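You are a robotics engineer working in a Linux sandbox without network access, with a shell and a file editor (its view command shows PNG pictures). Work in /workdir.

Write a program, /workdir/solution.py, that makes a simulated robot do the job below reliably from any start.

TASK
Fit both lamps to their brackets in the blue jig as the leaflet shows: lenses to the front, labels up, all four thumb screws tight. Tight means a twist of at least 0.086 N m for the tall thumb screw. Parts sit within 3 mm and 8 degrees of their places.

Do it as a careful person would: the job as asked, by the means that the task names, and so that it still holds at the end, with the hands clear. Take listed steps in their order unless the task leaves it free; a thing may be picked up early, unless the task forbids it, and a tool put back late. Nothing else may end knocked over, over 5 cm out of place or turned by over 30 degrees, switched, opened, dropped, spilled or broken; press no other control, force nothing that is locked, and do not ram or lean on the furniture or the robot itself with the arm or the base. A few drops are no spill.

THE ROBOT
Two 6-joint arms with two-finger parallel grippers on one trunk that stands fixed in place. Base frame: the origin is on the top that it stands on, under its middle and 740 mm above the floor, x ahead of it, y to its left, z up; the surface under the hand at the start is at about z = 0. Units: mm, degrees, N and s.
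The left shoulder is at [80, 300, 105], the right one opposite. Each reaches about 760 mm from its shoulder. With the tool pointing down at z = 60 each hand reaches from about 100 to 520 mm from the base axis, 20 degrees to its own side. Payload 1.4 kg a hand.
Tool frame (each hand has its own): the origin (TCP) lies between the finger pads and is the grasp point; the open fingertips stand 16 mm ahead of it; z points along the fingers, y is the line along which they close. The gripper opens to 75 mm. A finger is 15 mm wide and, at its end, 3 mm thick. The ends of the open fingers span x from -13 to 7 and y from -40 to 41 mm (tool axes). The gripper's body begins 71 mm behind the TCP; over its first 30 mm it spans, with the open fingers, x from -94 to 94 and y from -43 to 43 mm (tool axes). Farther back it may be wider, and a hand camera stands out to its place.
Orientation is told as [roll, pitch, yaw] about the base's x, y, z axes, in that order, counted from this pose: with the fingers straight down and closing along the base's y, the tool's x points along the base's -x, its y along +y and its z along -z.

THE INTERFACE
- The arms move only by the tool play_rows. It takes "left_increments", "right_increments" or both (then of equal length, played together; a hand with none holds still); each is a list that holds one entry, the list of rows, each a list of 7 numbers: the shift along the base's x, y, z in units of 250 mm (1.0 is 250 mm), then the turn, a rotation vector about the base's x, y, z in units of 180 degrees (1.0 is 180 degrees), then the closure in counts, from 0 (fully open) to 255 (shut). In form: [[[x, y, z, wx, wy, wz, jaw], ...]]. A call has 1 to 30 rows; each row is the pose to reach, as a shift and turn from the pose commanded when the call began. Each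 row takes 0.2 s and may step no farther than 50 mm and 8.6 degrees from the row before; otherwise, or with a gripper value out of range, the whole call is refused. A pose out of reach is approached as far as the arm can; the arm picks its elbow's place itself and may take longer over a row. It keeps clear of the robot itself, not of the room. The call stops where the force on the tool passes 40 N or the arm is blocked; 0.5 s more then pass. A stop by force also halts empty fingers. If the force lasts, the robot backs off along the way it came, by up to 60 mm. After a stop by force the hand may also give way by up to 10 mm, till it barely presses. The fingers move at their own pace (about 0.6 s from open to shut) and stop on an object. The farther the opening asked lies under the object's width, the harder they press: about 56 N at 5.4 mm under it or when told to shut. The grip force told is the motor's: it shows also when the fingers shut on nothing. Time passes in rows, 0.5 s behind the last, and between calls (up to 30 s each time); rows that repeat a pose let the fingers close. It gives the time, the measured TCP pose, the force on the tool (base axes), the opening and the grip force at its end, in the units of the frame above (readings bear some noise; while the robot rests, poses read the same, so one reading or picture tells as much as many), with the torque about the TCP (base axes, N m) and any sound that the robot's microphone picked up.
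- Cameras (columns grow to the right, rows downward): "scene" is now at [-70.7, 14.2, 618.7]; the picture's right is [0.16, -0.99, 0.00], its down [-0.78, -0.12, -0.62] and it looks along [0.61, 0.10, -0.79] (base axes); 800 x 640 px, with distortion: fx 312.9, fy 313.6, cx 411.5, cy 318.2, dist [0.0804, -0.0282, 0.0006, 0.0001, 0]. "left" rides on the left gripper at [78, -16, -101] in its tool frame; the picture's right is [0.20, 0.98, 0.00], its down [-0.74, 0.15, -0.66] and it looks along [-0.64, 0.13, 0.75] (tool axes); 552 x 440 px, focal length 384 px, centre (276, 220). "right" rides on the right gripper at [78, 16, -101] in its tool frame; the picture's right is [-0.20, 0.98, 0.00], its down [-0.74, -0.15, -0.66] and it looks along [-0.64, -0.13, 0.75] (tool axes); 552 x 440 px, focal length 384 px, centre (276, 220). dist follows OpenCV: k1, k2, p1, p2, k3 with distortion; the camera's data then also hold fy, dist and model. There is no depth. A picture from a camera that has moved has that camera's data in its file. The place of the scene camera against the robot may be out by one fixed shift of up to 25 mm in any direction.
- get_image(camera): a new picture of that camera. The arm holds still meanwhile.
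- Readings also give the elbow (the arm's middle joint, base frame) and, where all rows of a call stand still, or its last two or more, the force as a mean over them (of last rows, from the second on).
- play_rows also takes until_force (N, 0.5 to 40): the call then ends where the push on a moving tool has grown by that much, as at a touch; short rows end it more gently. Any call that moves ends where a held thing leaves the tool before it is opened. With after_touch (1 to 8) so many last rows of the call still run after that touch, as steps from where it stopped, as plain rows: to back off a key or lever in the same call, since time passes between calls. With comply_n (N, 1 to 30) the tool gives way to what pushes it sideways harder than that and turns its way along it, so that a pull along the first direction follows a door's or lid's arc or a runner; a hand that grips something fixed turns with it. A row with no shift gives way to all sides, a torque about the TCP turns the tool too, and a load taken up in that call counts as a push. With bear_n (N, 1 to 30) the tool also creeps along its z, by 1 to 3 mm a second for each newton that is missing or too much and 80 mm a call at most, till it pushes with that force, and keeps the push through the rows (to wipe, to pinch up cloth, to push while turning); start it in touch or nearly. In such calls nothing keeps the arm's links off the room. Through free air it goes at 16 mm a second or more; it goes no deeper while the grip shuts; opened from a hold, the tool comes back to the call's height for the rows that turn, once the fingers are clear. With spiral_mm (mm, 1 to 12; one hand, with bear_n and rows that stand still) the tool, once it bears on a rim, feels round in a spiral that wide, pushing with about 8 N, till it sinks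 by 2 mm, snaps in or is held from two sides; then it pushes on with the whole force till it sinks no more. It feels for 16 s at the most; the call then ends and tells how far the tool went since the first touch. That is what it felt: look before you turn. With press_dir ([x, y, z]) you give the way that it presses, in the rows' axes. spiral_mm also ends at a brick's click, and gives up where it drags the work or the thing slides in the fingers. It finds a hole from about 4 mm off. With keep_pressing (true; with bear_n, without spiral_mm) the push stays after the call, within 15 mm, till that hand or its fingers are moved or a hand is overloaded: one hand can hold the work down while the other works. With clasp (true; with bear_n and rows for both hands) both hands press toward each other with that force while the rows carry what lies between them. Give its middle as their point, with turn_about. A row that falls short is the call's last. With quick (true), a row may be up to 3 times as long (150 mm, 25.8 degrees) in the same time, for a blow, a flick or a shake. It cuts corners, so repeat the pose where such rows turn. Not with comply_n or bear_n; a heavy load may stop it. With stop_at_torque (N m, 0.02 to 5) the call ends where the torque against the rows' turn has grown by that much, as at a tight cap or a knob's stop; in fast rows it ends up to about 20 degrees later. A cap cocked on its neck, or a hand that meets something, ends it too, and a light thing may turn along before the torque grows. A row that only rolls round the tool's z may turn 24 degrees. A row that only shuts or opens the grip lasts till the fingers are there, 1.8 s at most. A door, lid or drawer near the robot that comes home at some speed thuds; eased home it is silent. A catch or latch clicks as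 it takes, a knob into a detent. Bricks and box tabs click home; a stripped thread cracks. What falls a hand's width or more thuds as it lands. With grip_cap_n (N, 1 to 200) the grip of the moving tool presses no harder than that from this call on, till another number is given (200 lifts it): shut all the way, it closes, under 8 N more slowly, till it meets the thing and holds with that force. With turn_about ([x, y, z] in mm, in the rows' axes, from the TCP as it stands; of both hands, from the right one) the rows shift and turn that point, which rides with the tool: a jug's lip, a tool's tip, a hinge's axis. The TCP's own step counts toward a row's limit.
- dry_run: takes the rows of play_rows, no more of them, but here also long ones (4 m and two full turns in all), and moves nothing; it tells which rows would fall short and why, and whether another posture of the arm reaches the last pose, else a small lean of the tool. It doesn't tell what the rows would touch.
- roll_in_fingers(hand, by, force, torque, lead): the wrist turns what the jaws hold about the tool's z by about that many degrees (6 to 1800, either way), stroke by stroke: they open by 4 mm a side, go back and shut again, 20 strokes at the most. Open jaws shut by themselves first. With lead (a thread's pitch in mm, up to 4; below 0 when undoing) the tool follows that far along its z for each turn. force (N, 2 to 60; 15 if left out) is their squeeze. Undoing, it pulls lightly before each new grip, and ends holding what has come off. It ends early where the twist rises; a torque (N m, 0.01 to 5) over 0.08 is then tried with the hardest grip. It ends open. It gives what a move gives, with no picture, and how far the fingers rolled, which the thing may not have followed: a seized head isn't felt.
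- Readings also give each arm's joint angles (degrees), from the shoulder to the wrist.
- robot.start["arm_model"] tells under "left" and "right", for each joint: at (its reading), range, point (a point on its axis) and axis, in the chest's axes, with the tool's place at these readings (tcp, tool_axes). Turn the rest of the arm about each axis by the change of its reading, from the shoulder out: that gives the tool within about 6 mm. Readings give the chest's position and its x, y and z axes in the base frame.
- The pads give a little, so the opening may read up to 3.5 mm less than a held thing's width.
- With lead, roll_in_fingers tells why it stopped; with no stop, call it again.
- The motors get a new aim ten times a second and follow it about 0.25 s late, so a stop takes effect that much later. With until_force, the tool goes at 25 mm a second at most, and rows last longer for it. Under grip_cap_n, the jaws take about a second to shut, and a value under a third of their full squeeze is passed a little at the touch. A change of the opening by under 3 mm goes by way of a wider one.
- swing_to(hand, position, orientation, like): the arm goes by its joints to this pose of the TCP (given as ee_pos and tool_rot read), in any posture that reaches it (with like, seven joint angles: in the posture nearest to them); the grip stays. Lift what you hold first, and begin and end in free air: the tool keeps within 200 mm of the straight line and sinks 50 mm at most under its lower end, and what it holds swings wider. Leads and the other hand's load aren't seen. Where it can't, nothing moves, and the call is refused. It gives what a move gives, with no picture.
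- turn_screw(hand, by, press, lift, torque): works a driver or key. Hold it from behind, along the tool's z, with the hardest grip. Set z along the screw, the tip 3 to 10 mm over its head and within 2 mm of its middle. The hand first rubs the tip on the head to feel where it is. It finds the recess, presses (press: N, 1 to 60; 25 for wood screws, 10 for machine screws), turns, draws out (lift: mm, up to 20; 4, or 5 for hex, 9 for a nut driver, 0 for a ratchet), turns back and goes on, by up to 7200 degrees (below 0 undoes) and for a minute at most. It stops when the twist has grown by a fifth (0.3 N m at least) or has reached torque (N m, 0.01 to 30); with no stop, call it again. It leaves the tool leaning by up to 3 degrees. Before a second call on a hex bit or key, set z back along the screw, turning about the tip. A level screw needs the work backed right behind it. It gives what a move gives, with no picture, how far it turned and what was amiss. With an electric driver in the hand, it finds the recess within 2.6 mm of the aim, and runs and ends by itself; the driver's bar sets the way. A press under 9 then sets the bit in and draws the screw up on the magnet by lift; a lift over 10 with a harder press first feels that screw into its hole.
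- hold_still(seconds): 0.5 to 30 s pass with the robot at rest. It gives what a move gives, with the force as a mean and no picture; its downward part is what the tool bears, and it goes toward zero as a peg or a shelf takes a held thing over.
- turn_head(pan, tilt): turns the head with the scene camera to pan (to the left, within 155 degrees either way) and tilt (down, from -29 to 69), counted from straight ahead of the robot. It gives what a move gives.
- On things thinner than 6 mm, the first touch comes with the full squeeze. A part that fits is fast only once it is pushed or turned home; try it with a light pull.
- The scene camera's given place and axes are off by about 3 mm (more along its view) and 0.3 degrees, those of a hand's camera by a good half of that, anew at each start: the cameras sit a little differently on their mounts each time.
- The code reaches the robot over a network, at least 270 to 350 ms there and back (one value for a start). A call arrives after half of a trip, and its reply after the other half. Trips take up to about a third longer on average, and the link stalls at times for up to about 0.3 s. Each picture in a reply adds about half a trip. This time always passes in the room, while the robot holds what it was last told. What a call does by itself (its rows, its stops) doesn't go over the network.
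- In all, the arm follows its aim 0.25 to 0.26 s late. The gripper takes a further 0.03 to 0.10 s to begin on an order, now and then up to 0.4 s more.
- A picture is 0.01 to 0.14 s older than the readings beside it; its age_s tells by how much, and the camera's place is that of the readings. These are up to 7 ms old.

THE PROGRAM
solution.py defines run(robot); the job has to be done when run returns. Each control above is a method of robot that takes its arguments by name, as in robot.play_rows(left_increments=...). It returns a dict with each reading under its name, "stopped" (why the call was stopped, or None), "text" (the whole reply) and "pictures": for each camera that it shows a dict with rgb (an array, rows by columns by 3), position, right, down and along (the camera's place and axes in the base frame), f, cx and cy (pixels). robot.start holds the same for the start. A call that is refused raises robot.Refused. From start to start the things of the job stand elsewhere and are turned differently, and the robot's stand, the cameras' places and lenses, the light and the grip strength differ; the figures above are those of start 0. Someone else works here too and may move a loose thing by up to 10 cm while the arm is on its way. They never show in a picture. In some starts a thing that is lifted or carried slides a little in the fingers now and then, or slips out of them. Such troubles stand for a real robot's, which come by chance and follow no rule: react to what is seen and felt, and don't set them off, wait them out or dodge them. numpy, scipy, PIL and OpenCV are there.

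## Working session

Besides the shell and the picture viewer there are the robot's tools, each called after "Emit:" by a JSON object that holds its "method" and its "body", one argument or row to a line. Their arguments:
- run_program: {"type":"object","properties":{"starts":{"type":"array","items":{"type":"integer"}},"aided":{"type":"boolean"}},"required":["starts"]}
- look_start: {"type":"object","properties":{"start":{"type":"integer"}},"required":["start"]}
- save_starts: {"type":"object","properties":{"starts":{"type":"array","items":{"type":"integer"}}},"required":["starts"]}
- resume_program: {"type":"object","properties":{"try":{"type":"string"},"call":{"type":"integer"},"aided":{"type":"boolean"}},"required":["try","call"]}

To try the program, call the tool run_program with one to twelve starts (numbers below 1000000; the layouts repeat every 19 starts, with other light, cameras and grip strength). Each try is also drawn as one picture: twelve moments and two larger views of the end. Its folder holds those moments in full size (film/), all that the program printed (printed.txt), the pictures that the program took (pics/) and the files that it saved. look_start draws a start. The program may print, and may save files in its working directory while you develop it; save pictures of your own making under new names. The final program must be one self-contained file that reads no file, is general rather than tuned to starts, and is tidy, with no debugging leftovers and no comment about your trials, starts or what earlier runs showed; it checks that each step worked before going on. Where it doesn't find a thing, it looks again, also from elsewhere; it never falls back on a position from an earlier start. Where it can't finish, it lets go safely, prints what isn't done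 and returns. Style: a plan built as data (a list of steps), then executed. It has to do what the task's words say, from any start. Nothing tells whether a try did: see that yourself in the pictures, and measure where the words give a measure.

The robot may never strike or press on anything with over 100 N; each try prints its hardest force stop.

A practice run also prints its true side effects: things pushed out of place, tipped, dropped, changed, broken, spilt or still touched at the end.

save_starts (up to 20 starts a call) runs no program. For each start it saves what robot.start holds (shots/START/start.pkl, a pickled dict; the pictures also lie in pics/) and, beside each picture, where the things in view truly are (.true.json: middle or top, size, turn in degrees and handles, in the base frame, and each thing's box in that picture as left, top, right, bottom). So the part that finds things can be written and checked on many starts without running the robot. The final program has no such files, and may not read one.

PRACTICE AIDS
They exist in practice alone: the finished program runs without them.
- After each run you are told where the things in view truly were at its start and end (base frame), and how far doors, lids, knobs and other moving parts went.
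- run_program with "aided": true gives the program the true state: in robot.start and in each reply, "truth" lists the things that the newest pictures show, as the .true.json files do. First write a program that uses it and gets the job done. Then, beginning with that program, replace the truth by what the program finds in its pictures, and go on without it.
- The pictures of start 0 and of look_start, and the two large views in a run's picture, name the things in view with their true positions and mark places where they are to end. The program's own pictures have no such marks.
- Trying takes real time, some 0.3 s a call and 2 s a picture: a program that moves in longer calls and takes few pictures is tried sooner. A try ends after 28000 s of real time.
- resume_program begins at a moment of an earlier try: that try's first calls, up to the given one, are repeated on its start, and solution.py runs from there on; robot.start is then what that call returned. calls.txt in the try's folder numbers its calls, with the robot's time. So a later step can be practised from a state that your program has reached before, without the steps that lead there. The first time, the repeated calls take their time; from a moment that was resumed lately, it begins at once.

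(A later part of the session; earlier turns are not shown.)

```bash
cd /workdir && wc -l src/*.py dev/hook.py && cat src/a_geom.py src/d_arm.py
```

```text
   85 src/a_geom.py
  237 src/b_vision.py
   65 src/c_parts.py
  245 src/d_arm.py
   93 src/e_find.py
  152 src/f_cell.py
  131 src/g_survey.py
  186 src/h_carry.py
  292 src/i_screws.py
   60 src/j_plan.py
  164 dev/hook.py
 1710 total
"""Fit two lamps to their brackets in the blue jig and tighten the four thumb screws.

Units are mm, degrees and N. A pose is a 4 x 4 matrix. The hands' readings are off by degrees, so every grasp
and every placing is aimed by fitting solid models of the parts to the hand cameras' pictures.
"""
from contextlib import suppress
from itertools import product

import cv2
import numpy as np
from scipy.optimize import least_squares
from scipy.spatial import ConvexHull
from scipy.spatial.transform import Rotation

# ---------------------------------------------------------------- poses

X, Y, Z = np.eye(3)
inv = np.linalg.inv
norm = np.linalg.norm
DOWN = np.diag([-1.0, 1.0, -1.0, 1.0])
SIDE = {"left": 1, "right": -1}


def unit(v):
    return v / np.maximum(norm(v, axis=-1, keepdims=True), 1e-12)


def shift(*v):
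    pose = np.eye(4)
    pose[:3, 3] = np.ravel(v)
    return pose


def turn(axis, degrees=1.0):
    pose = np.eye(4)
    pose[:3, :3] = cv2.Rodrigues(np.radians(np.asarray(axis, float) * degrees))[0]
    return pose


def turn_of(pose):
    """The rotation vector of a pose, in degrees."""
    return Rotation.from_matrix(pose[:3, :3]).as_rotvec(degrees=True)


def apply(pose, points):
    return np.asarray(points, float) @ pose[:3, :3].T + pose[:3, 3]


def nudged(pose, step):
    """The pose shifted by step[:3] and turned about its own origin by step[3:], in the outer axes."""
    out = turn(step[3:]) @ pose
    out[:3, 3] = pose[:3, 3] + step[:3]
    return out


def gap(pose, origin):
    """The step that nudges origin into pose."""
    return np.r_[pose[:3, 3] - origin[:3, 3], turn_of(pose @ inv(origin))]


def frame(position, x, y, z):
    u, _, vt = np.linalg.svd(np.column_stack([x, y, z]))
    pose = shift(position)
    pose[:3, :3] = u @ vt
    return pose


def tool_pose(position, angles):
    """A pose from a position and the robot's roll, pitch and yaw."""
    return shift(position) @ turn(Z, angles[2]) @ turn(Y, angles[1]) @ turn(X, angles[0]) @ DOWN


def heading(pose):
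    return np.degrees(np.arctan2(pose[1, 0], pose[0, 0]))


def distance_to_rod(points, a, b):
    along = np.clip((points - a) @ (b - a) / ((b - a) @ (b - a)), 0, 1)
    return norm(points - a - along[:, None] * (b - a), axis=1).min()


def lean(pose):
    return np.degrees(np.arccos(np.clip(pose[2, 2], -1, 1)))


# ---------------------------------------------------------------- the arms

JOINTS = [0, 1, 3, 4, 5, 6]
FRICTION = np.array([0.37, 1.25, 1.0, 1.0, 1.0, 0.7])  # degrees by which a moving joint trails its command
SHAKES = np.array([(1,) + signs for signs in product((1, -1), repeat=5)]) * [0.55, 1.25, 1.1, 1.0, 0.9, 0.7]
SAG = np.array([0.0, 0.25, 0.15, 0.03, 0.07, 0.0])
COMPLIANCE = np.array([0.72, 0.72, 0.72, 5.7, 5.7, 5.7]) / 1000  # degrees by which a joint gives way per N mm
CAMERA = np.array([77.7, -15.9, -100.9])  # the left camera's place in its tool frame; the right one mirrors it
PER_DEGREE = np.array([1, 1, 1, 2.5, 2.5, 2.5])  # weighs a degree against a millimetre
LEANING = np.array([1, 1, 1, 0.4, 0.4, 0.4])  # the same where the place matters more than the turn


class Trouble(Exception):
    """A step went wrong in a way that a fresh attempt may mend."""


class OutOfReach(Trouble):
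    """No posture of the arm serves."""


class Chain:
    """The kinematics of one arm."""

    def __init__(self, start, hand):
        model, chest = start["arm_model"][hand], np.array(start["chest position"])
        self.at = np.array(model["at"])[JOINTS]
        self.low, self.high = np.array(model["range"])[JOINTS].T
        self.points, self.axes = np.array(model["point"])[JOINTS] + chest, unit(np.array(model["axis"])[JOINTS])
        self.tool = frame(model["tcp"] + chest, *model["tool_axes"])

    def unfold(self, joints):
        """The tool's pose, and each joint's point and axis."""
        pose, points, axes = np.eye(4), [], []
        for point, axis, angle in zip(self.points, self.axes, joints - self.at):
            points.append(apply(pose, point))
            axes.append(pose[:3, :3] @ axis)
            link = turn(axis, angle)
            link[:3, 3] = point - link[:3, :3] @ point
            pose = pose @ link
        return pose @ self.tool, np.array(points), np.array(axes)

    def pose(self, joints):
        return self.unfold(joints)[0]

    def solve(self, goal, joints, margin=0.0, weights=PER_DEGREE):
        """The joints that come nearest to a pose, and by how much they miss it."""
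        low, high = self.low + margin, self.high - margin
        joints = np.clip(joints, low, high)
        for _ in range(50):
            pose, points, axes = self.unfold(joints)
            miss = gap(goal, pose) * weights
            slopes = np.column_stack([np.radians(np.cross(axes, pose[:3, 3] - points)), axes]) * weights
            step = np.linalg.solve(slopes @ slopes.T + 0.02 * np.eye(6), slopes @ miss)
            slopes[((joints <= low) & (step < 0)) | ((joints >= high) & (step > 0))] = 0
            step = np.linalg.solve(slopes @ slopes.T + 0.02 * np.eye(6), slopes @ miss)
            if np.abs(step).max() < 0.005:
                break
            joints = np.clip(joints + step * min(1, 15 / np.abs(step).max()), low, high)
        return joints, norm(miss)


class Arm:
    """One arm with its hand and camera. The told chain is the robot's own; the other has the joints' offsets in it."""

    def __init__(self, robot, hand, both):
        self.robot, self.hand, self.side, self.both = robot, hand, SIDE[hand], both
        self.told, self.chain = Chain(robot.start, hand), Chain(robot.start, hand)
        self.bias, self.width, self.load, self.nests, self.barred = -SAG, 75.0, None, {}, []
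        self.heed(robot.start)
        self.aim = self.read_pose
        self.match_camera(View(robot.start["pictures"][hand]))
        self.mount = self.told_mount
        self.hull = np.vstack([dotted(box(-94, 14, -48, 48, -101, -66), 25), dotted(box(14, 60, -15, 15, -115, -85), 25),
                               apply(self.mount, dotted(box(-16, 16, -16, 16, -24, 2), 20))])

    def heed(self, reply):
        self.reply, self.opening = reply, reply[f"{self.hand}_opening"]
        self.read_pose = tool_pose(reply[f"{self.hand}_ee_pos"], reply[f"{self.hand}_tool_rot"])
        self.joints = self.told.solve(self.read_pose, np.array(reply[f"{self.hand}_joint angles"])[JOINTS])[0]

    @property
    def pose(self):
        return self.chain.pose(self.joints)

    def posture(self, goal, exact=True):
        """The joints for a pose. Where it is out of reach: None if exact, else joints that lean the hand."""
        toward = goal[:3, 3] - self.chain.points[0]
        base = np.degrees(np.arctan2(toward[1], toward[0])) * self.chain.axes[0, 2]
        joints, miss = self.chain.solve(goal, np.array([base, 25, 80, 60, 90, 0]), 5)
        if not exact:
            return self.chain.solve(goal, joints, 5, LEANING)[0]
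        return joints if miss < 0.5 and self.elbow_room(joints) > 0 else None

    def elbow_room(self, joints):
        """How far the arm keeps from the places where it would meet the robot itself."""
        tool, pivots, _ = self.chain.unfold(joints)
        points, foot = apply(tool, np.vstack([self.hull, FINGER_POINTS])), pivots[0] * [1, 1, 0]
        column, far_foot = (-40 * X, -40 * X + 600 * Z), foot * [1, -1, 0]
        rods = ((foot, foot + 95 * Z, 72), (pivots[1], pivots[2], 44), (*column, 80), (far_foot, far_foot + 200 * Z, 100))
        rooms = [distance_to_rod(points, a, b) - radius for a, b, radius in rods]
        rooms += [2 * np.abs(joints - barred).max() - 16 for barred in self.barred]
        return min(rooms + [distance_to_rod(pivots[3:], *column) - 112])

    def sync(self):
        """Make the robot's commanded pose known, by swinging to where the hand already is."""
        place, angles, joints = (list(self.reply[f"{self.hand}_{name}"]) for name in ("ee_pos", "tool_rot", "joint angles"))
        self.heed(self.robot.swing_to(hand=self.hand, position=place, orientation=angles, like=joints))
        self.aim = tool_pose(place, angles)

    def next_rows(self, goals):
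        """Take from a list of (pose, opening) what one call can play, in rows short enough."""
        rows, last = [], self.aim
        while goals and len(rows) < 30 and norm(gap(last, self.aim)[3:]) < 150:
            step = gap(goals[0][0], last)
            parts = int(max(norm(step[:3]) / 48, norm(step[3:]) / 8.2)) + 1
            last = nudged(last, step / parts)
            rows.append((last, (goals[0] if parts > 1 else goals.pop(0))[1]))
        return rows

    def play(self, path, widths=None, **limit):
        """Command joint angles and openings; tells whether a limit on the torque ended it."""
        poses = [self.told.pose(np.clip(joints, self.told.low + 0.5, self.told.high - 0.5)) for joints in path]
        goals = list(zip(poses, widths or [self.width] * len(path)))
        while goals:
            rows = self.next_rows(goals)
            increments = [[*gap(pose, self.aim) / np.repeat([250, 180], 3), 255 * (1 - width / 75)] for pose, width in rows]
            reply = self.robot.play_rows(**{f"{self.hand}_increments": [np.array(increments).tolist()]}, **limit)
            self.aim, self.width = rows[-1]
            for arm in self.both.values():
                arm.heed(reply)
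                arm.aim = arm.read_pose if "commanded pose is now the measured" in reply["text"] else arm.aim
            if reply["stopped"]:
                if limit and not any(word in reply["stopped"] for word in ("force", "left the tool", "blocked")):
                    return True
                raise Trouble(f"the {self.hand} hand was {reply['stopped']}")
            if "out of reach" in reply["text"]:
                self.sync()
            if "the robot's body" in reply["text"]:
                self.barred.append(self.told.solve(rows[-1][0], self.joints)[0])
                raise Trouble(f"the {self.hand} arm would meet the robot's body")
        return False

    def braced(self, joints, push=0 * Z):
        """The command that holds these joint angles while the hand bears its load and pushes with a force."""
        pose, points, axes = self.chain.unfold(joints)
        force = push + (WEIGHTS[self.load.shape] if self.load else 0) * Z
        return joints + self.bias + COMPLIANCE * (np.cross(axes, apply(pose, 12 * Z) - points) @ force)

    def led(self, path, start=None):
        """Commands for a path, each joint ahead of it by what its friction takes."""
        rates = np.diff([self.joints if start is None else start] + list(path), axis=0)
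        leads = FRICTION * np.tanh(rates / (0.1 * np.abs(rates).max(1, keepdims=True) + 0.01))
        return [self.braced(joints) + lead for joints, lead in zip(path, leads)]

    def shake(self, joints):
        """A swing of all joints, each by about its friction, that moves the fingertips least."""
        pose, points, axes = self.chain.unfold(joints)
        return SHAKES[norm(SHAKES @ np.cross(axes, apply(pose, 10 * Z) - points), axis=1).argmin()]

    def shaken(self, joints, push=0 * Z):
        """Commands that shake the joints through their friction, so that they come to rest at these angles."""
        sizes = np.r_[np.linspace(3.0, 1.4, 8) * (-1) ** np.arange(8), 0.1]
        return list(self.braced(joints, push) + sizes[:, None] * self.shake(joints))

    def line(self, goals, pace):
        """Joint angles along straight lines through poses, at about pace mm a row."""
        joints, path, last = self.joints, [], self.pose
        for goal in goals:
            step = gap(goal, last)
            count = int(norm(step * [1, 1, 1, 5, 5, 5]) / pace) + 1
            for k in range(count):
                joints, _ = self.chain.solve(nudged(last, step * (k + 1) / count), joints, 3, LEANING)
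                path.append(joints)
            last = goal

    def move(self, *goals, pace=15.0):
        commands = self.led(self.line(goals, pace))
        self.play(commands + commands[-1:])

    def settle(self, goal, tolerance=1.0, tries=3, pace=8.0):
        """Go to a pose in free air as exactly as the joints allow."""
        path = self.line([goal], pace)
        commands = self.led(path)[:-1] + [self.braced(path[-1])]
        for _ in range(tries):
            self.play(commands + self.shaken(path[-1]))
            miss = norm(gap(goal, self.pose)[:3])
            if miss > 14:
                raise Trouble(f"the {self.hand} hand did not get to where it was sent")
            self.bias, commands = np.clip(self.bias + 0.4 * (path[-1] - self.joints), -SAG - 0.8, 0.8 - SAG), []
            if miss < tolerance:
                break

    def ease(self, *goals, pace=2.5, push=0 * Z):
        """Go slowly through poses with the joints kept loose by a tremor, so that the hand yields to what it meets.

        At the last pose the hand builds up a push, given as a force.
        """
        path = list(self.line(goals, pace))
        path += path[-1:] * (len(path) % 2)
        shares = [0.0] * len(path) + ([0.25, 0.5, 0.75, 1.0] if push.any() else []) + [1.0] * 5
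        path += path[-1:] * (len(shares) - len(path))
        sizes = np.r_[np.full(len(path) - 5, 2.6), 2.6, 2.2, 1.8, 1.4, 0] * (-1) ** np.arange(len(path))
        shake = self.shake(path[-1])
        self.play([self.braced(joints, share * push) + size * shake for joints, share, size in zip(path, shares, sizes)])

    def feel_down(self, goal, tip):
        """Lower the hand till a point of it rests on something near a pose; tells the pose at which it does."""
        self.ease(shift(-5 * Z) @ goal, pace=2.5)
        return shift((apply(self.pose, tip) - apply(goal, tip))[2] * Z) @ goal

    @property
    def command(self):
        return self.told.solve(self.aim, self.joints)[0]

    def open_to(self, width):
        self.play([self.command], [width])

    def match_camera(self, view):
        """Note how a picture's pose follows from the tool's: by the mount, and by a shift in the base frame."""
        self.told_mount = inv(self.read_pose) @ view.pose
        self.told_mount[:3, 3] = CAMERA * [1, self.side, 1]
        self.told_shift = (view.pose - self.read_pose @ self.told_mount)[:3, 3]

    def look(self):
        view = View(self.robot.get_image(camera=self.hand)["pictures"][self.hand])
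        self.read_pose = shift(-self.told_shift) @ view.pose @ inv(self.told_mount)
        self.joints = self.told.solve(self.read_pose, self.joints)[0]
        view.pose = self.pose @ self.mount
        view.blocked = view.cover(finger_solids(self.opening) + palm_solids(self.opening), inv(self.mount), 4)
        return view

    def find_mount(self):
        """Find how the camera truly sits on the hand, from the outline of the open fingers."""
        self.heed(self.robot.hold_still(seconds=1.0))
        view = View(self.robot.get_image(camera=self.hand)["pictures"][self.hand])
        self.match_camera(view)
        view.blocked[345:] = True
        fingers = Shape("dark", finger_solids(self.opening))
        guesses = [shift(step) @ inv(self.told_mount) for step in (0 * X, 3 * X, -3 * X, 3 * Y, -3 * Y)]
        fit = max((Fit(view, fingers, guess, spread(2.5, 0.2), 14) for guess in guesses), key=lambda f: f.support)
        self.mount = inv(fit.pose)
        return fit.share
```

```bash
cd /workdir && cat src/c_parts.py src/f_cell.py
```

```text
# ---------------------------------------------------------------- the parts

NEST_TOP, NEST_PITCH, AXIS_HEIGHT = 62.0, 135.7, 46.0
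EAR_FACE, EAR_THICKNESS = 38.0, 1.5
LAMP_WIDTH, LAMP_DEPTH, LAMP_HALF_HEIGHT = 71.0, 50.0, 33.3
HEAD_RADIUS, HEAD_LENGTH, SHANK_LENGTH = 10.1, 9.0, 8.0
HOLDER_TOP = 16.0


def nest_solids():
    """Origin: the middle of the bracket's pocket, with x away from the lens."""
    walls = ([(-27.9, 0), (-27.9, 21.6), (-24.2, 21.6), (-21.2, 14.3), (-21.2, 0)],
             [(-21.2, 0), (-21.2, 12.3), (-19.5, 12.3), (-14.8, 5.2), (-14.8, 0)],
             [(27.3, 0), (27.3, 15.9), (16.3, 14.6), (15.2, 10.2), (15.2, 0)])
    stop = prism([(44.8, 0), (44.8, 8.2), (41.3, 8.2), (38.5, 4.1), (38.5, 0)], 0, -11.9, 11.9)
    post = prism([(27.3, 0), (33.6, 0), (33.6, 29), (27.3, 24.9)], 1, 14, 21.9)
    plate = box(-27.9, 33.6, -44.8, 44.8, -9, 0)
    return [plate] + [prism(wall, 1, -21.9, 21.9) for wall in walls] + both_sides(stop, post)


def bracket_shape():
    """Origin: the middle of its underside, with y along the screws."""
    widths = [(14.5, 0), (14.5, 17.6), (10, 26), (7.6, 34.3), (7.6, AXIS_HEIGHT)]
    ear = [[(a, z), (-a, z), (-b, top), (b, top)] for (a, z), (b, top) in zip(widths, widths[1:])]
    ear = [prism(o, 1, EAR_FACE - EAR_THICKNESS, EAR_FACE) for o in ear + [circle(10.4) + [0, AXIS_HEIGHT]]]
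    return Shape("dark", [box(-14.5, 14.5, -EAR_FACE, EAR_FACE, 0, EAR_THICKNESS)] + both_sides(*ear))


def lamp_shape():
    """Origin: midway between its threads, with x away from the lens and the label toward z."""
    sections = (-20.4, 33.4, 33.3, 11.7), (7, 33.4, 33.3, 11.7), (18.5, 32, 30.5, 11.7), (25.8, 27.7, 26.3, 8.4)
    body = np.vstack([flat(rounded(a, b, radius), 0, x) for x, a, b, radius in sections])
    boss = prism(np.vstack([circle(9, 12), circle(3.4, 6) + [0, 20.9]]), 1, -35, 35)
    lens = flat(rounded(25.7, 27.7, 4.3), 0, -20.4), -X
    label = flat(oblong(4.7, 13.1) - [0.35, 0], 2, LAMP_HALF_HEIGHT), Z
    threads = [(flat(circle(4, 12), 1, side * 35), side * Y) for side in (1, -1)]
    return Shape("dark", [body, boss], [lens, label] + threads)


def finger_solids(opening):
    sections = (16, -5.1, 5.5, 0, 2.7), (4.7, -15.2, 6.1, -0.15, 4.3), (-10.4, -28.6, 5.7, 0.55, 7.1), \
        (-57, -65.2, 7.4, 2.6, 24.5)
    rings = [box(a, b, inner + opening / 2, outer + opening / 2, z, z)[::2] for z, a, b, inner, outer in sections]
    return both_sides(*[np.vstack(pair) for pair in zip(rings, rings[1:])])


def finger_points(opening):
    solids = finger_solids(opening)
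    return np.vstack([solid[:4] + (solid[4:] - solid[:4]) * f for solid in solids for f in (0, 0.33, 0.67)])


def palm_solids(opening):
    return both_sides(box(-70, 12, opening / 2, opening / 2 + 30, -75, -56)) + [box(-90, 14, -50, 50, -90, -62)]


NEST = Shape("blue", nest_solids())
JIG = Shape("blue", nest_solids() + [solid + NEST_PITCH * X for solid in nest_solids()])
BRACKET, LAMP = bracket_shape(), lamp_shape()
# A screw's origin is the middle of its head; its shank points along -z.
SCREW = Shape("dark", [prism(circle(HEAD_RADIUS), 2, -HEAD_LENGTH / 2, HEAD_LENGTH / 2)])
FINGER_POINTS = finger_points(75)
WEIGHTS = {BRACKET: 0.5, LAMP: 1.3, SCREW: 0.1}
WIDTHS = {BRACKET: EAR_THICKNESS, LAMP: LAMP_WIDTH, SCREW: 20.0}  # the opening with which each is held


# ---------------------------------------------------------------- what stands where, and getting about

LANES = np.arange(-600.0, 601.0, 40.0)  # strips of the table, by their y
GAZE = unit(np.array([0, -0.2, 1]))  # the way from a hand's camera to what shows just over the fingertips


class Thing:
    """A loose part. Its pose is in the base frame, or in the tool's frame while it is held."""

    def __init__(self, shape, pose, in_holder=False, fitted=False):
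        self.shape, self.pose, self.in_holder, self.fitted = shape, pose, in_holder, fitted


class Cell:
    """The robot and what it knows of its surroundings."""

    def __init__(self, robot):
        self.robot = robot
        self.arms = {}
        self.arms.update({hand: Arm(robot, hand, self.arms) for hand in SIDE})
        self.left, self.right = self.arms["left"], self.arms["right"]
        self.jig, self.things, self.sockets, self.screwings, self.head_shift = None, [], [], {}, np.zeros(3)
        self.backdrop = np.full(len(LANES), 1000.0)

    def other(self, arm):
        return self.right if arm is self.left else self.left

    def loose(self, shape):
        return [thing for thing in self.things if thing.shape is shape and not thing.fitted]

    def nest(self, number, arm=None):
        """Where a nest is; given an arm, as that arm last saw it."""
        return arm.nests[number] if arm and number in arm.nests else self.jig @ shift(number * NEST_PITCH * X)

    def scenery(self, view, but=None):
        """The shapes that may hide another, posed in the camera's frame."""
        items = [(JIG, self.jig)] if but not in (JIG, NEST) else []
        items += [(thing.shape, thing.pose) for thing in self.things if thing is not but]
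        items += [(arm.load.shape, arm.pose @ arm.load.pose) for arm in self.arms.values() if arm.load not in (None, but)]
        items = [(shape, inv(view.pose) @ pose) for shape, pose in items]
        return [(shape, pose) for shape, pose in items if pose[2, 3] > 20 and norm(pose[:3, 3]) < 500]

    def obstacles(self, but=None):
        """Boxes, as (pose, corners), around everything on the table."""
        boxes = [(self.jig, box(-50, 187, -55, 55, -NEST_TOP, 8 - NEST_TOP))]
        boxes += [(self.nest(k), solid) for k in (0, 1)
                  for solid in (box(-28, 34, -45, 45, -10, 9), box(-28, 34, -24, 24, -NEST_TOP, 29))]
        boxes += [(thing.pose, thing.shape.corners) for thing in self.things if thing is not but]
        boxes += [(shift(*socket, 0), box(-45, 45, -45, 45, 0, HOLDER_TOP)) for socket in self.sockets]
        return [(inv(pose), corners.min(0), corners.max(0)) for pose, corners in boxes]

    def room(self, arm, joints, boxes, whole=True):
        """The least distance from the arm to the surroundings; whole takes in the fingers and their load."""
        tool, pivots, _ = arm.chain.unfold(joints)
        spine = np.vstack([pivots[2:5], apply(tool, [-44, 0, -170]), apply(tool, [-44, 0, -120])])
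        links = np.vstack([np.linspace(a, b, 5) for a, b in zip(spine, spine[1:])])
        points = [arm.hull]
        if whole:
            points.append(finger_points(arm.opening))
            if arm.load:
                points.append(apply(arm.load.pose, dotted(arm.load.shape.corners, 25)))
        points = np.vstack([links, apply(tool, np.vstack(points))])
        distance = np.minimum(points[:, 2], (np.interp(points[:, 1], LANES, self.backdrop) - points[:, 0]) * 0.89
                              + points[:, 2] * 0.45)
        for to_box, low, high in boxes:
            beyond = np.abs(apply(to_box, points) - (low + high) / 2) - (high - low) / 2
            distance = np.minimum(distance, norm(np.maximum(beyond, 0), axis=1) + np.minimum(beyond.max(1), 0))
        distance[:len(links)] -= 38
        return min(distance.min(), arm.elbow_room(joints) - 6)

    def travel(self, arm, goal):
        """Take an arm to these joint angles, over whatever lies between."""
        def raised(joints, height):
            pose = arm.chain.pose(joints)
            if pose[2, 3] >= height:
                return joints
            return arm.chain.solve(shift((height - pose[2, 3]) * Z) @ pose, joints, 4, LEANING)[0]

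        def between(a, b):
            step = gap(arm.chain.pose(b), arm.chain.pose(a))
            count = int(max(norm(step[:3]) / 30, norm(step[3:]) / 7, np.abs(b - a).max() / 7)) + 1
            return np.linspace(a, b, count + 1)[1:] if np.abs(b - a).max() > 0.01 else np.empty((0, 6))

        boxes, start, options = self.obstacles(), arm.joints, []
        ends = [(arm.chain.pose(q)[:3, 3], self.room(arm, q, boxes)) for q in (start, goal)]
        for height in (0, 110, 150, 190, 230, 270):
            stops = [start, raised(start, height), raised(goal, height), goal]
            path = np.vstack([between(a, b) for a, b in zip(stops, stops[1:])] + [goal])
            wanted = [min([30] + [room + 0.15 * norm(arm.chain.pose(q)[:3, 3] - end) for end, room in ends]) for q in path]
            options.append((min(self.room(arm, q, boxes) - need for q, need in zip(path, wanted)), path))
            if options[-1][0] > -2:
                break
        path = max(options, key=lambda option: option[0])[1]
        arm.play(arm.led(np.vstack([path, goal, goal])))

    def choose(self, arm, options, but=None):
        """Of (merit, poses, tag) options, the tag of the one that the arm reaches with the most room."""
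        boxes, ranked = self.obstacles(but), []
        for merit, poses, tag in options:
            postures = [arm.posture(pose) for pose in poses]
            if all(q is not None for q in postures):
                room = min(self.room(arm, q, boxes, whole=False) for q in postures)
                ranked.append((merit + min(room, 20) + 3 * min(room - 6, 0) - 0.04 * abs(postures[0][5]), tag))
        if not ranked:
            raise OutOfReach(f"the {arm.hand} hand cannot reach there")
        return max(ranked, key=lambda entry: entry[0])[1]

    def look_at(self, arm, target, attitude, distance):
        """A hand's picture with the target just over the fingertips, from as near to this attitude as there is room."""
        boxes, options = self.obstacles(), []
        changes = sorted(product((0, 30, -30, 60, -60), (0, 15, -15), (0, 30, 60, 90)),
                         key=lambda change: np.abs(change) @ [0.8, 1.2, 0.4])
        for yaw, pitch, rise in changes:
            pose = turn(Z, yaw) @ attitude @ turn(Y, pitch)
            pose[:3, 3] = target - pose[:3, :3] @ apply(arm.mount, (distance + rise) * GAZE)
            joints = arm.posture(pose, exact=False)
            centred = unit(apply(inv(arm.chain.pose(joints) @ arm.mount), target)) @ GAZE > 0.95
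            options.append((min(self.room(arm, joints, boxes), 22) - 50 * (not centred), joints))
            if options[-1][0] >= 22:
                break
        self.travel(arm, max(options, key=lambda option: option[0])[1])
        return arm.look()

    def park(self, arm):
        goal = np.array([55 * arm.side * arm.chain.axes[0, 2], 5, 85, 65, 90, 0])
        if np.abs(goal - arm.joints).max() > 8:
            self.travel(arm, goal)

    # -------- seeing

    def head_view(self, pan=5.0):
        self.robot.turn_head(pan=pan, tilt=58.0)
        view = View(self.robot.get_image(camera="scene")["pictures"]["scene"])
        view.pose = shift(self.head_shift) @ view.pose
        for arm in self.arms.values():
            tool, pivots, _ = arm.chain.unfold(arm.joints)
            spine = np.vstack([pivots[0] * [1, 1, 0], pivots[1:5], apply(tool, [-40, 0, -80]), tool[:3, 3]])
            ball = prism(circle(48, 8), 2, -40, 40)
            solids = [np.vstack([a + ball, b + ball]) for a, b in zip(spine, spine[1:])]
            view.blocked |= view.cover(solids + [spine[0] + box(-45, 50, -110, 110, 0, 10)], inv(view.pose))
        return view

    def sight(self, view, shape, pose, mm, degrees, but=None, axes=np.eye(4)):
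        """Fit a shape near a pose in the base frame, which may be off by mm and degrees along the given axes."""
        to_camera = inv(view.pose)
        guess = to_camera @ pose
        reach = np.clip(1.5 * np.max(mm) * view.focal[0] / max(guess[2, 3], 80), 5, 18)
        fit = Fit(view, shape, guess, spread(mm, degrees, to_camera @ axes), reach, self.scenery(view, but or shape))
        fit.place = view.pose @ fit.pose
        return fit
```

```bash
cd /workdir && cat src/g_survey.py src/h_carry.py
```

```text
# ---------------------------------------------------------------- surveying the table and calibrating the arms

STANCES = {BRACKET: upright(0, range(0, 180, 15)), LAMP: upright(LAMP_HALF_HEIGHT, range(0, 360, 20)),
           SCREW: [shift(0, 0, HOLDER_TOP + HEAD_LENGTH / 2)]}


def on_table(points):
    return (points[:, 0] > 70) & (points[:, 0] < 640) & (np.abs(points[:, 1]) < 580)


def find_jig(cell, view):
    found = search(view, JIG, blueness(view), upright(NEST_TOP, range(-30, 31, 6)), on_table)
    if not found or found[0][0] < 0.6:
        raise Trouble("the jig is not in sight")
    cell.jig = found[0][1]


def find_backdrop(cell, view):
    """For each strip of the table, the x at which the leaflet or the wall begins."""
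    xs = np.arange(cell.jig[0, 3] + 190, 800, 3.0)
    grid = np.stack(np.meshgrid(xs, LANES, [0.0]), -1)[:, :, 0]
    pale = sample(paleness(view), view.pixels(apply(inv(view.pose), grid))) > 0.5
    edge = np.where(pale.any(1), xs[pale.argmax(1)], xs[-1])
    cell.backdrop = np.minimum(np.minimum(np.r_[edge[1:], edge[-1]], np.r_[edge[0], edge[:-1]]), edge)


def on_its_level(view, pose):
    """The screw seen at a pose: in the white holder if that shows around its head, else on the table."""
    ring = view.pixels(apply(inv(view.pose), flat(circle(15) + pose[:2, 3], 2, HOLDER_TOP)))
    if sample(paleness(view), ring[None]).mean() > 0.25:
        return Thing(SCREW, pose, in_holder=True)
    pixel = view.pixels(apply(inv(view.pose), pose[:3, 3]))
    return Thing(SCREW, shift(on_level(view, pixel, SHANK_LENGTH + HEAD_LENGTH / 2)))


def spot_things(cell, view, where, shapes=(LAMP, BRACKET, SCREW), least=0.5):
    """The loose things that a picture shows, the likeliest first."""
    def free(points):
        before_backdrop = points[:, 0] < np.interp(points[:, 1], LANES, cell.backdrop) + 25
        return on_table(points) & before_backdrop & where(points)

    likeness, blocked, things = darkness(view), view.blocked, []
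    for thing in cell.things:
        if thing.fitted:
            view.blocked = view.blocked | view.cover(thing.shape.solids, inv(view.pose) @ thing.pose, 2)
    found = [(score, shape, pose) for shape in shapes
             for score, pose in apart(search(view, shape, likeness, STANCES[shape], free), 25, least)]
    taken = np.zeros_like(blocked)
    for score, shape, pose in sorted(found, key=lambda entry: -entry[0] + 0.15 * (entry[1] is SCREW)):
        mask = view.cover(shape.solids, inv(view.pose) @ pose)
        if (mask & taken).sum() < 0.3 * mask.sum():
            things.append(on_its_level(view, pose) if shape is SCREW else Thing(shape, pose))
            taken |= mask
    view.blocked = blocked
    return things


def survey(cell, pan=5.0):
    """Look over the table with the head and list the loose things anew."""
    for arm in cell.arms.values():
        cell.park(arm)
    view = cell.head_view(pan)
    find_backdrop(cell, view)
    cell.things = [thing for thing in cell.things if thing.fitted] + spot_things(cell, view, on_table)
    cell.sockets += [screw.pose[:2, 3] for screw in cell.loose(SCREW) if screw.in_holder
                     and all(norm(screw.pose[:2, 3] - socket) > 10 for socket in cell.sockets)]


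def get_ready(cell):
    """Find the jig, clear the head's view and find how the hand cameras sit."""
    find_jig(cell, cell.head_view())
    for arm in cell.arms.values():
        arm.sync()
        arm.move(shift(-70, 0, 90) @ turn_in_place(arm.pose, Y, -15), pace=25)
        cell.park(arm)
        if arm.find_mount() < 0.6:
            raise Trouble(f"the {arm.hand} camera does not show its fingers well")
    survey(cell)


def turn_in_place(pose, axis, degrees):
    return nudged(pose, np.r_[0, 0, 0, axis * degrees])


def from_side(arm, roll, dip):
    """The tool's attitude for work on a screw of its own side: dipped below its axis and rolled about it."""
    toward = -arm.side * Y
    return frame(np.zeros(3), -Z, np.cross(toward, -Z), toward) @ turn(Z, arm.side * roll) @ turn(Y, dip)


def calibrate(cell):
    """Look at the jig from several postures, and find from that each joint's offset and the jig's true place."""
    rough, sightings = cell.jig, []

    def unpack(values):
        return {"left": values[:6], "right": values[6:12]}, nudged(rough, np.r_[values[12:15], 0, 0, values[15]])

    def errors(values):
        offsets, jig = unpack(values)
        terms = [values / np.r_[[1.3] * 12, 20, 20, 1, 5]]
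        for arm, joints, seen, weights in sightings:
            terms.append(weights @ gap(seen, inv(arm.told.pose(joints + offsets[arm.hand]) @ arm.mount) @ jig))
        return np.concatenate(terms)

    values = np.zeros(16)
    for arm in cell.arms.values():
        stands = [(0, tool_pose(0 * X, (0, -20, -35 * arm.side)), 250), (1, tool_pose(0 * X, (0, -25, 0)), 215),
                  (1, from_side(arm, 40, 55), 215), (0, from_side(arm, -10, 52), 215),
                  (0, tool_pose(0 * X, (0, -5, 10 * arm.side)), 195)]
        for number, attitude, distance in stands:
            view = cell.look_at(arm, cell.nest(number)[:3, 3] + 8 * Z, attitude, distance)
            guess = slide(view, JIG, inv(view.pose) @ cell.jig, blueness(view) - 0.4, 100)
            guesses = [shift(guess[:3, 3] * scale) @ guess for scale in (0, 0.05, -0.05)]
            fit = max((Fit(view, JIG, guess, spread(10, 3), 16) for guess in guesses), key=lambda f: f.support)
            if fit.share > 0.7:
                doubt = inv(fit.information + inv(spread(10, 3))) + spread(1.0, 0.25)
                sightings.append((arm, arm.joints, fit.pose, np.linalg.cholesky(inv(doubt)).T))
                values = least_squares(errors, values, loss="soft_l1", f_scale=2.0).x
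                offsets, cell.jig = unpack(values)
                for each in cell.arms.values():
                    each.chain.at = each.told.at - offsets[each.hand]
        cell.park(arm)
        if sum(sighting[0] is arm for sighting in sightings) < 3:
            raise Trouble(f"the {arm.hand} camera did not find the jig")
    view = cell.head_view()
    guess = slide(view, JIG, inv(view.pose) @ cell.jig, blueness(view) - 0.4, 24)
    guess = shift(guess[:3, 3]) @ shift(-(inv(view.pose) @ cell.jig)[:3, 3]) @ inv(view.pose) @ cell.jig
    cell.head_shift += cell.jig[:3, 3] - (view.pose @ Fit(view, JIG, guess, spread(12, 0.3), 4).pose)[:3, 3]
    survey(cell)


# ---------------------------------------------------------------- picking parts up and seating them

def pitched(tip, degrees):
    """A tool pose with the fingertips at a point, closing along y, and the hand leaning toward -x."""
    return shift(tip) @ turn(Y, -degrees) @ DOWN @ shift(-16 * Z)


def backed(pose, distance):
    return pose @ shift(-distance * Z)


def seat_of(shape, nest):
    return nest @ shift((AXIS_HEIGHT if shape is LAMP else 0) * Z)


def see_standing(cell, view, thing, mm):
    """Refine the pose of a thing that stands on the table; tells whether it is there."""
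    doubts = ([mm, mm, 1.3 * mm], 0.3) if thing.shape is SCREW else ([mm, mm, 1.5], [0.5, 0.5, 1.5 * mm])
    fit = cell.sight(view, thing.shape, thing.pose, *doubts, but=thing)
    if fit.share > 0.7 and fit.support > (14 if thing.shape is SCREW else 40):
        thing.pose = fit.place
        return True
    return False


def seek(cell, view, thing):
    """Find a thing in a hand's picture, although it may have been moved; tells whether it is there."""
    expected = thing.pose
    others = [other for other in cell.things if other is not thing and other.shape is thing.shape]
    found = spot_things(cell, view, lambda points: norm(points[:, :2] - expected[:2, 3], axis=1) < 150,
                        [thing.shape], 0.3)
    found = [seen for seen in found if all(norm(seen.pose[:2, 3] - other.pose[:2, 3]) > 25 for other in others)]
    for seen in sorted(found, key=lambda seen: norm(seen.pose[:2, 3] - expected[:2, 3])):
        thing.pose = seen.pose
        if see_standing(cell, view, thing, 5):
            return True
    thing.pose = expected
    return False


def grasp_options(thing, seat):
    """Ways to hold a bracket or a lamp with which it can be both picked up and seated."""
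    turns_and_sides = product((0, 180), (1, -1)) if thing.shape is BRACKET else [(0, 0)]
    for (flip, side), pitch in product(turns_and_sides, range(-15, 50, 5)):
        if thing.shape is BRACKET:
            grasp = pitched((0, side * (EAR_FACE - EAR_THICKNESS / 2), AXIS_HEIGHT - 13), pitch)
        else:
            grasp = pitched((0, 0, 13 + 5.5 * np.sin(np.radians(pitch))), pitch)
        at_table, at_seat = thing.pose @ turn(Z, flip) @ grasp, seat @ grasp
        yield -0.2 * abs(pitch - 15), [at_table, backed(at_table, 32), at_seat, shift(36 * Z) @ at_seat], (flip, grasp)


def holds(arm, shape):
    return abs(arm.opening - WIDTHS[shape]) < (4 if shape is not BRACKET else 2.5)


def close_on(cell, arm, thing, in_hand):
    """Shut the fingers on a thing, which then is the arm's load."""
    arm.open_to(0)
    if not holds(arm, thing.shape):
        raise Trouble("the fingers did not close on the part")
    cell.things.remove(thing)
    arm.load, thing.pose, thing.in_holder = thing, in_hand, False


def take(cell, arm, thing, grasp):
    """From a little way back, grasp a bracket or a lamp and lift it."""
    if thing.shape is BRACKET:
        arm.open_to(24)
    for _ in range(3):
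        arm.settle(backed(thing.pose @ grasp, 26), tolerance=1.2, tries=2)
        arm.ease(shift(-Z) @ thing.pose @ grasp, pace=4)
        if norm((arm.pose - thing.pose @ grasp)[:3, 3]) < 3.5:
            break
        arm.ease(backed(thing.pose @ grasp, 32), pace=6)
        if not see_standing(cell, arm.look(), thing, 4):
            raise Trouble("the part is not where it was seen")
    else:
        raise Trouble("the fingers do not get around the part")
    slip = (inv(arm.pose) @ thing.pose - inv(grasp))[:3, 3] * [1, 0, 1]
    close_on(cell, arm, thing, shift(slip) @ inv(grasp))
    arm.move(shift(45 * Z) @ arm.pose, pace=10)
    see_held(cell, arm, arm.look(), 3)


def pick_up(cell, arm, thing, seat):
    """Find a bracket or a lamp on the table from close by, and take it."""
    middle = thing.shape.corners.mean(0)
    for _ in range(4):
        flip, grasp = cell.choose(arm, grasp_options(thing, seat), but=thing)
        thing.pose = before = thing.pose @ turn(Z, flip)
        if not seek(cell, cell.look_at(arm, apply(thing.pose, middle), thing.pose @ grasp, 215), thing):
            raise Trouble("the part is not where it was seen")
        if thing.shape is BRACKET and thing.pose[:3, 0] @ before[:3, 0] < 0:
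            thing.pose = thing.pose @ turn(Z, 180)
        if norm(gap(thing.pose, before) * [1, 1, 1, 1, 1, 2]) > 40:
            continue
        cell.travel(arm, arm.posture(backed(thing.pose @ grasp, 32), exact=False))
        arm.settle(backed(thing.pose @ grasp, 32), tolerance=2.5, tries=2)
        if see_standing(cell, arm.look(), thing, 3):
            return take(cell, arm, thing, grasp)
    raise Trouble("the part does not stay in one place")


def see_held(cell, arm, view, mm):
    """Refine the pose of a bracket or a lamp in the fingers, where it may have slid or swung."""
    load, tool = arm.load, arm.pose

    def fit_from(slid, swung, mm):
        guess = tool @ shift(slid * Z) @ shift(10 * Z) @ turn(Y, swung) @ shift(-10 * Z) @ load.pose
        return cell.sight(view, load.shape, guess, [mm, 1, mm], [1.5, 1.5 * mm, 1.5], but=load, axes=tool)

    fit = fit_from(0, 0, mm)
    if fit.share < 0.8:
        fits = [fit_from(slid, swung, 3) for slid, swung in ((4, 0), (9, 0), (2, 9), (2, -9))]
        fit = max([fit] + fits, key=lambda each: each.share + 0.03 * (each is fit))
    if fit.share < 0.62 or not holds(arm, load.shape):
        raise Trouble("the part is no longer in the fingers as it was")
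    load.pose = inv(tool) @ fit.place


def see_nest(cell, arm, view, number):
    """Where a nest is as this arm reckons its own place, by the picture if that shows enough of it."""
    fit = cell.sight(view, NEST, cell.nest(number), 2.5, 0.6)
    if fit.share > 0.7 and fit.support > 60:
        arm.nests[number] = fit.place
    return cell.nest(number, arm)


def lower_into(cell, arm, number, x):
    """Set the load down in a nest, coming from x and along its rear wall; tells whether it went all the way in."""
    load = arm.load
    high, low, to_wall = (54, 40, 0.5) if load.shape is LAMP else (40, 22, 2.5)

    def tool_for(x, z):
        return seat_of(load.shape, cell.nest(number, arm)) @ shift(x, 0, z) @ inv(load.pose)

    cell.travel(arm, arm.posture(tool_for(x, high), exact=False))
    see_held(cell, arm, arm.look(), 1.5)
    arm.settle(tool_for(x, low), tolerance=1.5, tries=2)
    view = arm.look()
    see_held(cell, arm, view, 1.0)
    see_nest(cell, arm, view, number)
    arm.settle(tool_for(x, low - 4), tolerance=1.0)
    arm.ease(tool_for(x, 10), tool_for(to_wall, 6), tool_for(0.5, -1.5), pace=2.5, push=-4 * Z)
    miss = gap(arm.pose @ load.pose, tool_for(0, 0) @ load.pose)
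    if miss[2] < 2.2 and norm(miss[:2]) < 4:
        arm.play(arm.shaken(arm.joints))
        return True
    arm.ease(tool_for(x, low), pace=4)
    return False


def seat_part(cell, shape, number):
    """Put a bracket into a nest, or a lamp into the bracket there."""
    arm = cell.left
    if not arm.load:
        if not cell.loose(shape):
            raise Trouble("no such part is in sight")
        thing = max(cell.loose(shape), key=lambda thing: min(norm(thing.pose[:2, 3] - arm.chain.points[0, :2]), 230)
                    - 0.1 * norm(thing.pose[:2, 3] - cell.jig[:2, 3]))
        pick_up(cell, arm, thing, seat_of(shape, cell.nest(number, arm)))
    for x in (0, -1.5, 1.5):
        thing, grasp = arm.load, inv(arm.load.pose)
        if not lower_into(cell, arm, number, x):
            continue
        arm.open_to(75 if shape is LAMP else 16)
        arm.load, thing.pose = None, seat_of(shape, cell.nest(number, arm))
        cell.things.append(thing)
        arm.ease(backed(arm.pose, 20), pace=5)
        arm.move(backed(arm.pose, 20))
        arm.open_to(75)
        view = cell.look_at(arm, apply(cell.nest(number), 25 * Z), arm.pose, 205)
        seat = seat_of(shape, see_nest(cell, arm, view, number))
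        fit = cell.sight(view, shape, seat, 1.5, 2, but=thing)
        miss = gap(fit.place, seat)
        if fit.share < 0.55:
            raise Trouble("the part does not show in its nest")
        if norm(miss[:3]) < 4.5 and norm(miss[3:]) < 8:
            thing.pose, thing.fitted = seat, True
            return
        thing.pose = fit.place
        take(cell, arm, thing, grasp)
    raise Trouble("the part does not go into its nest")
```

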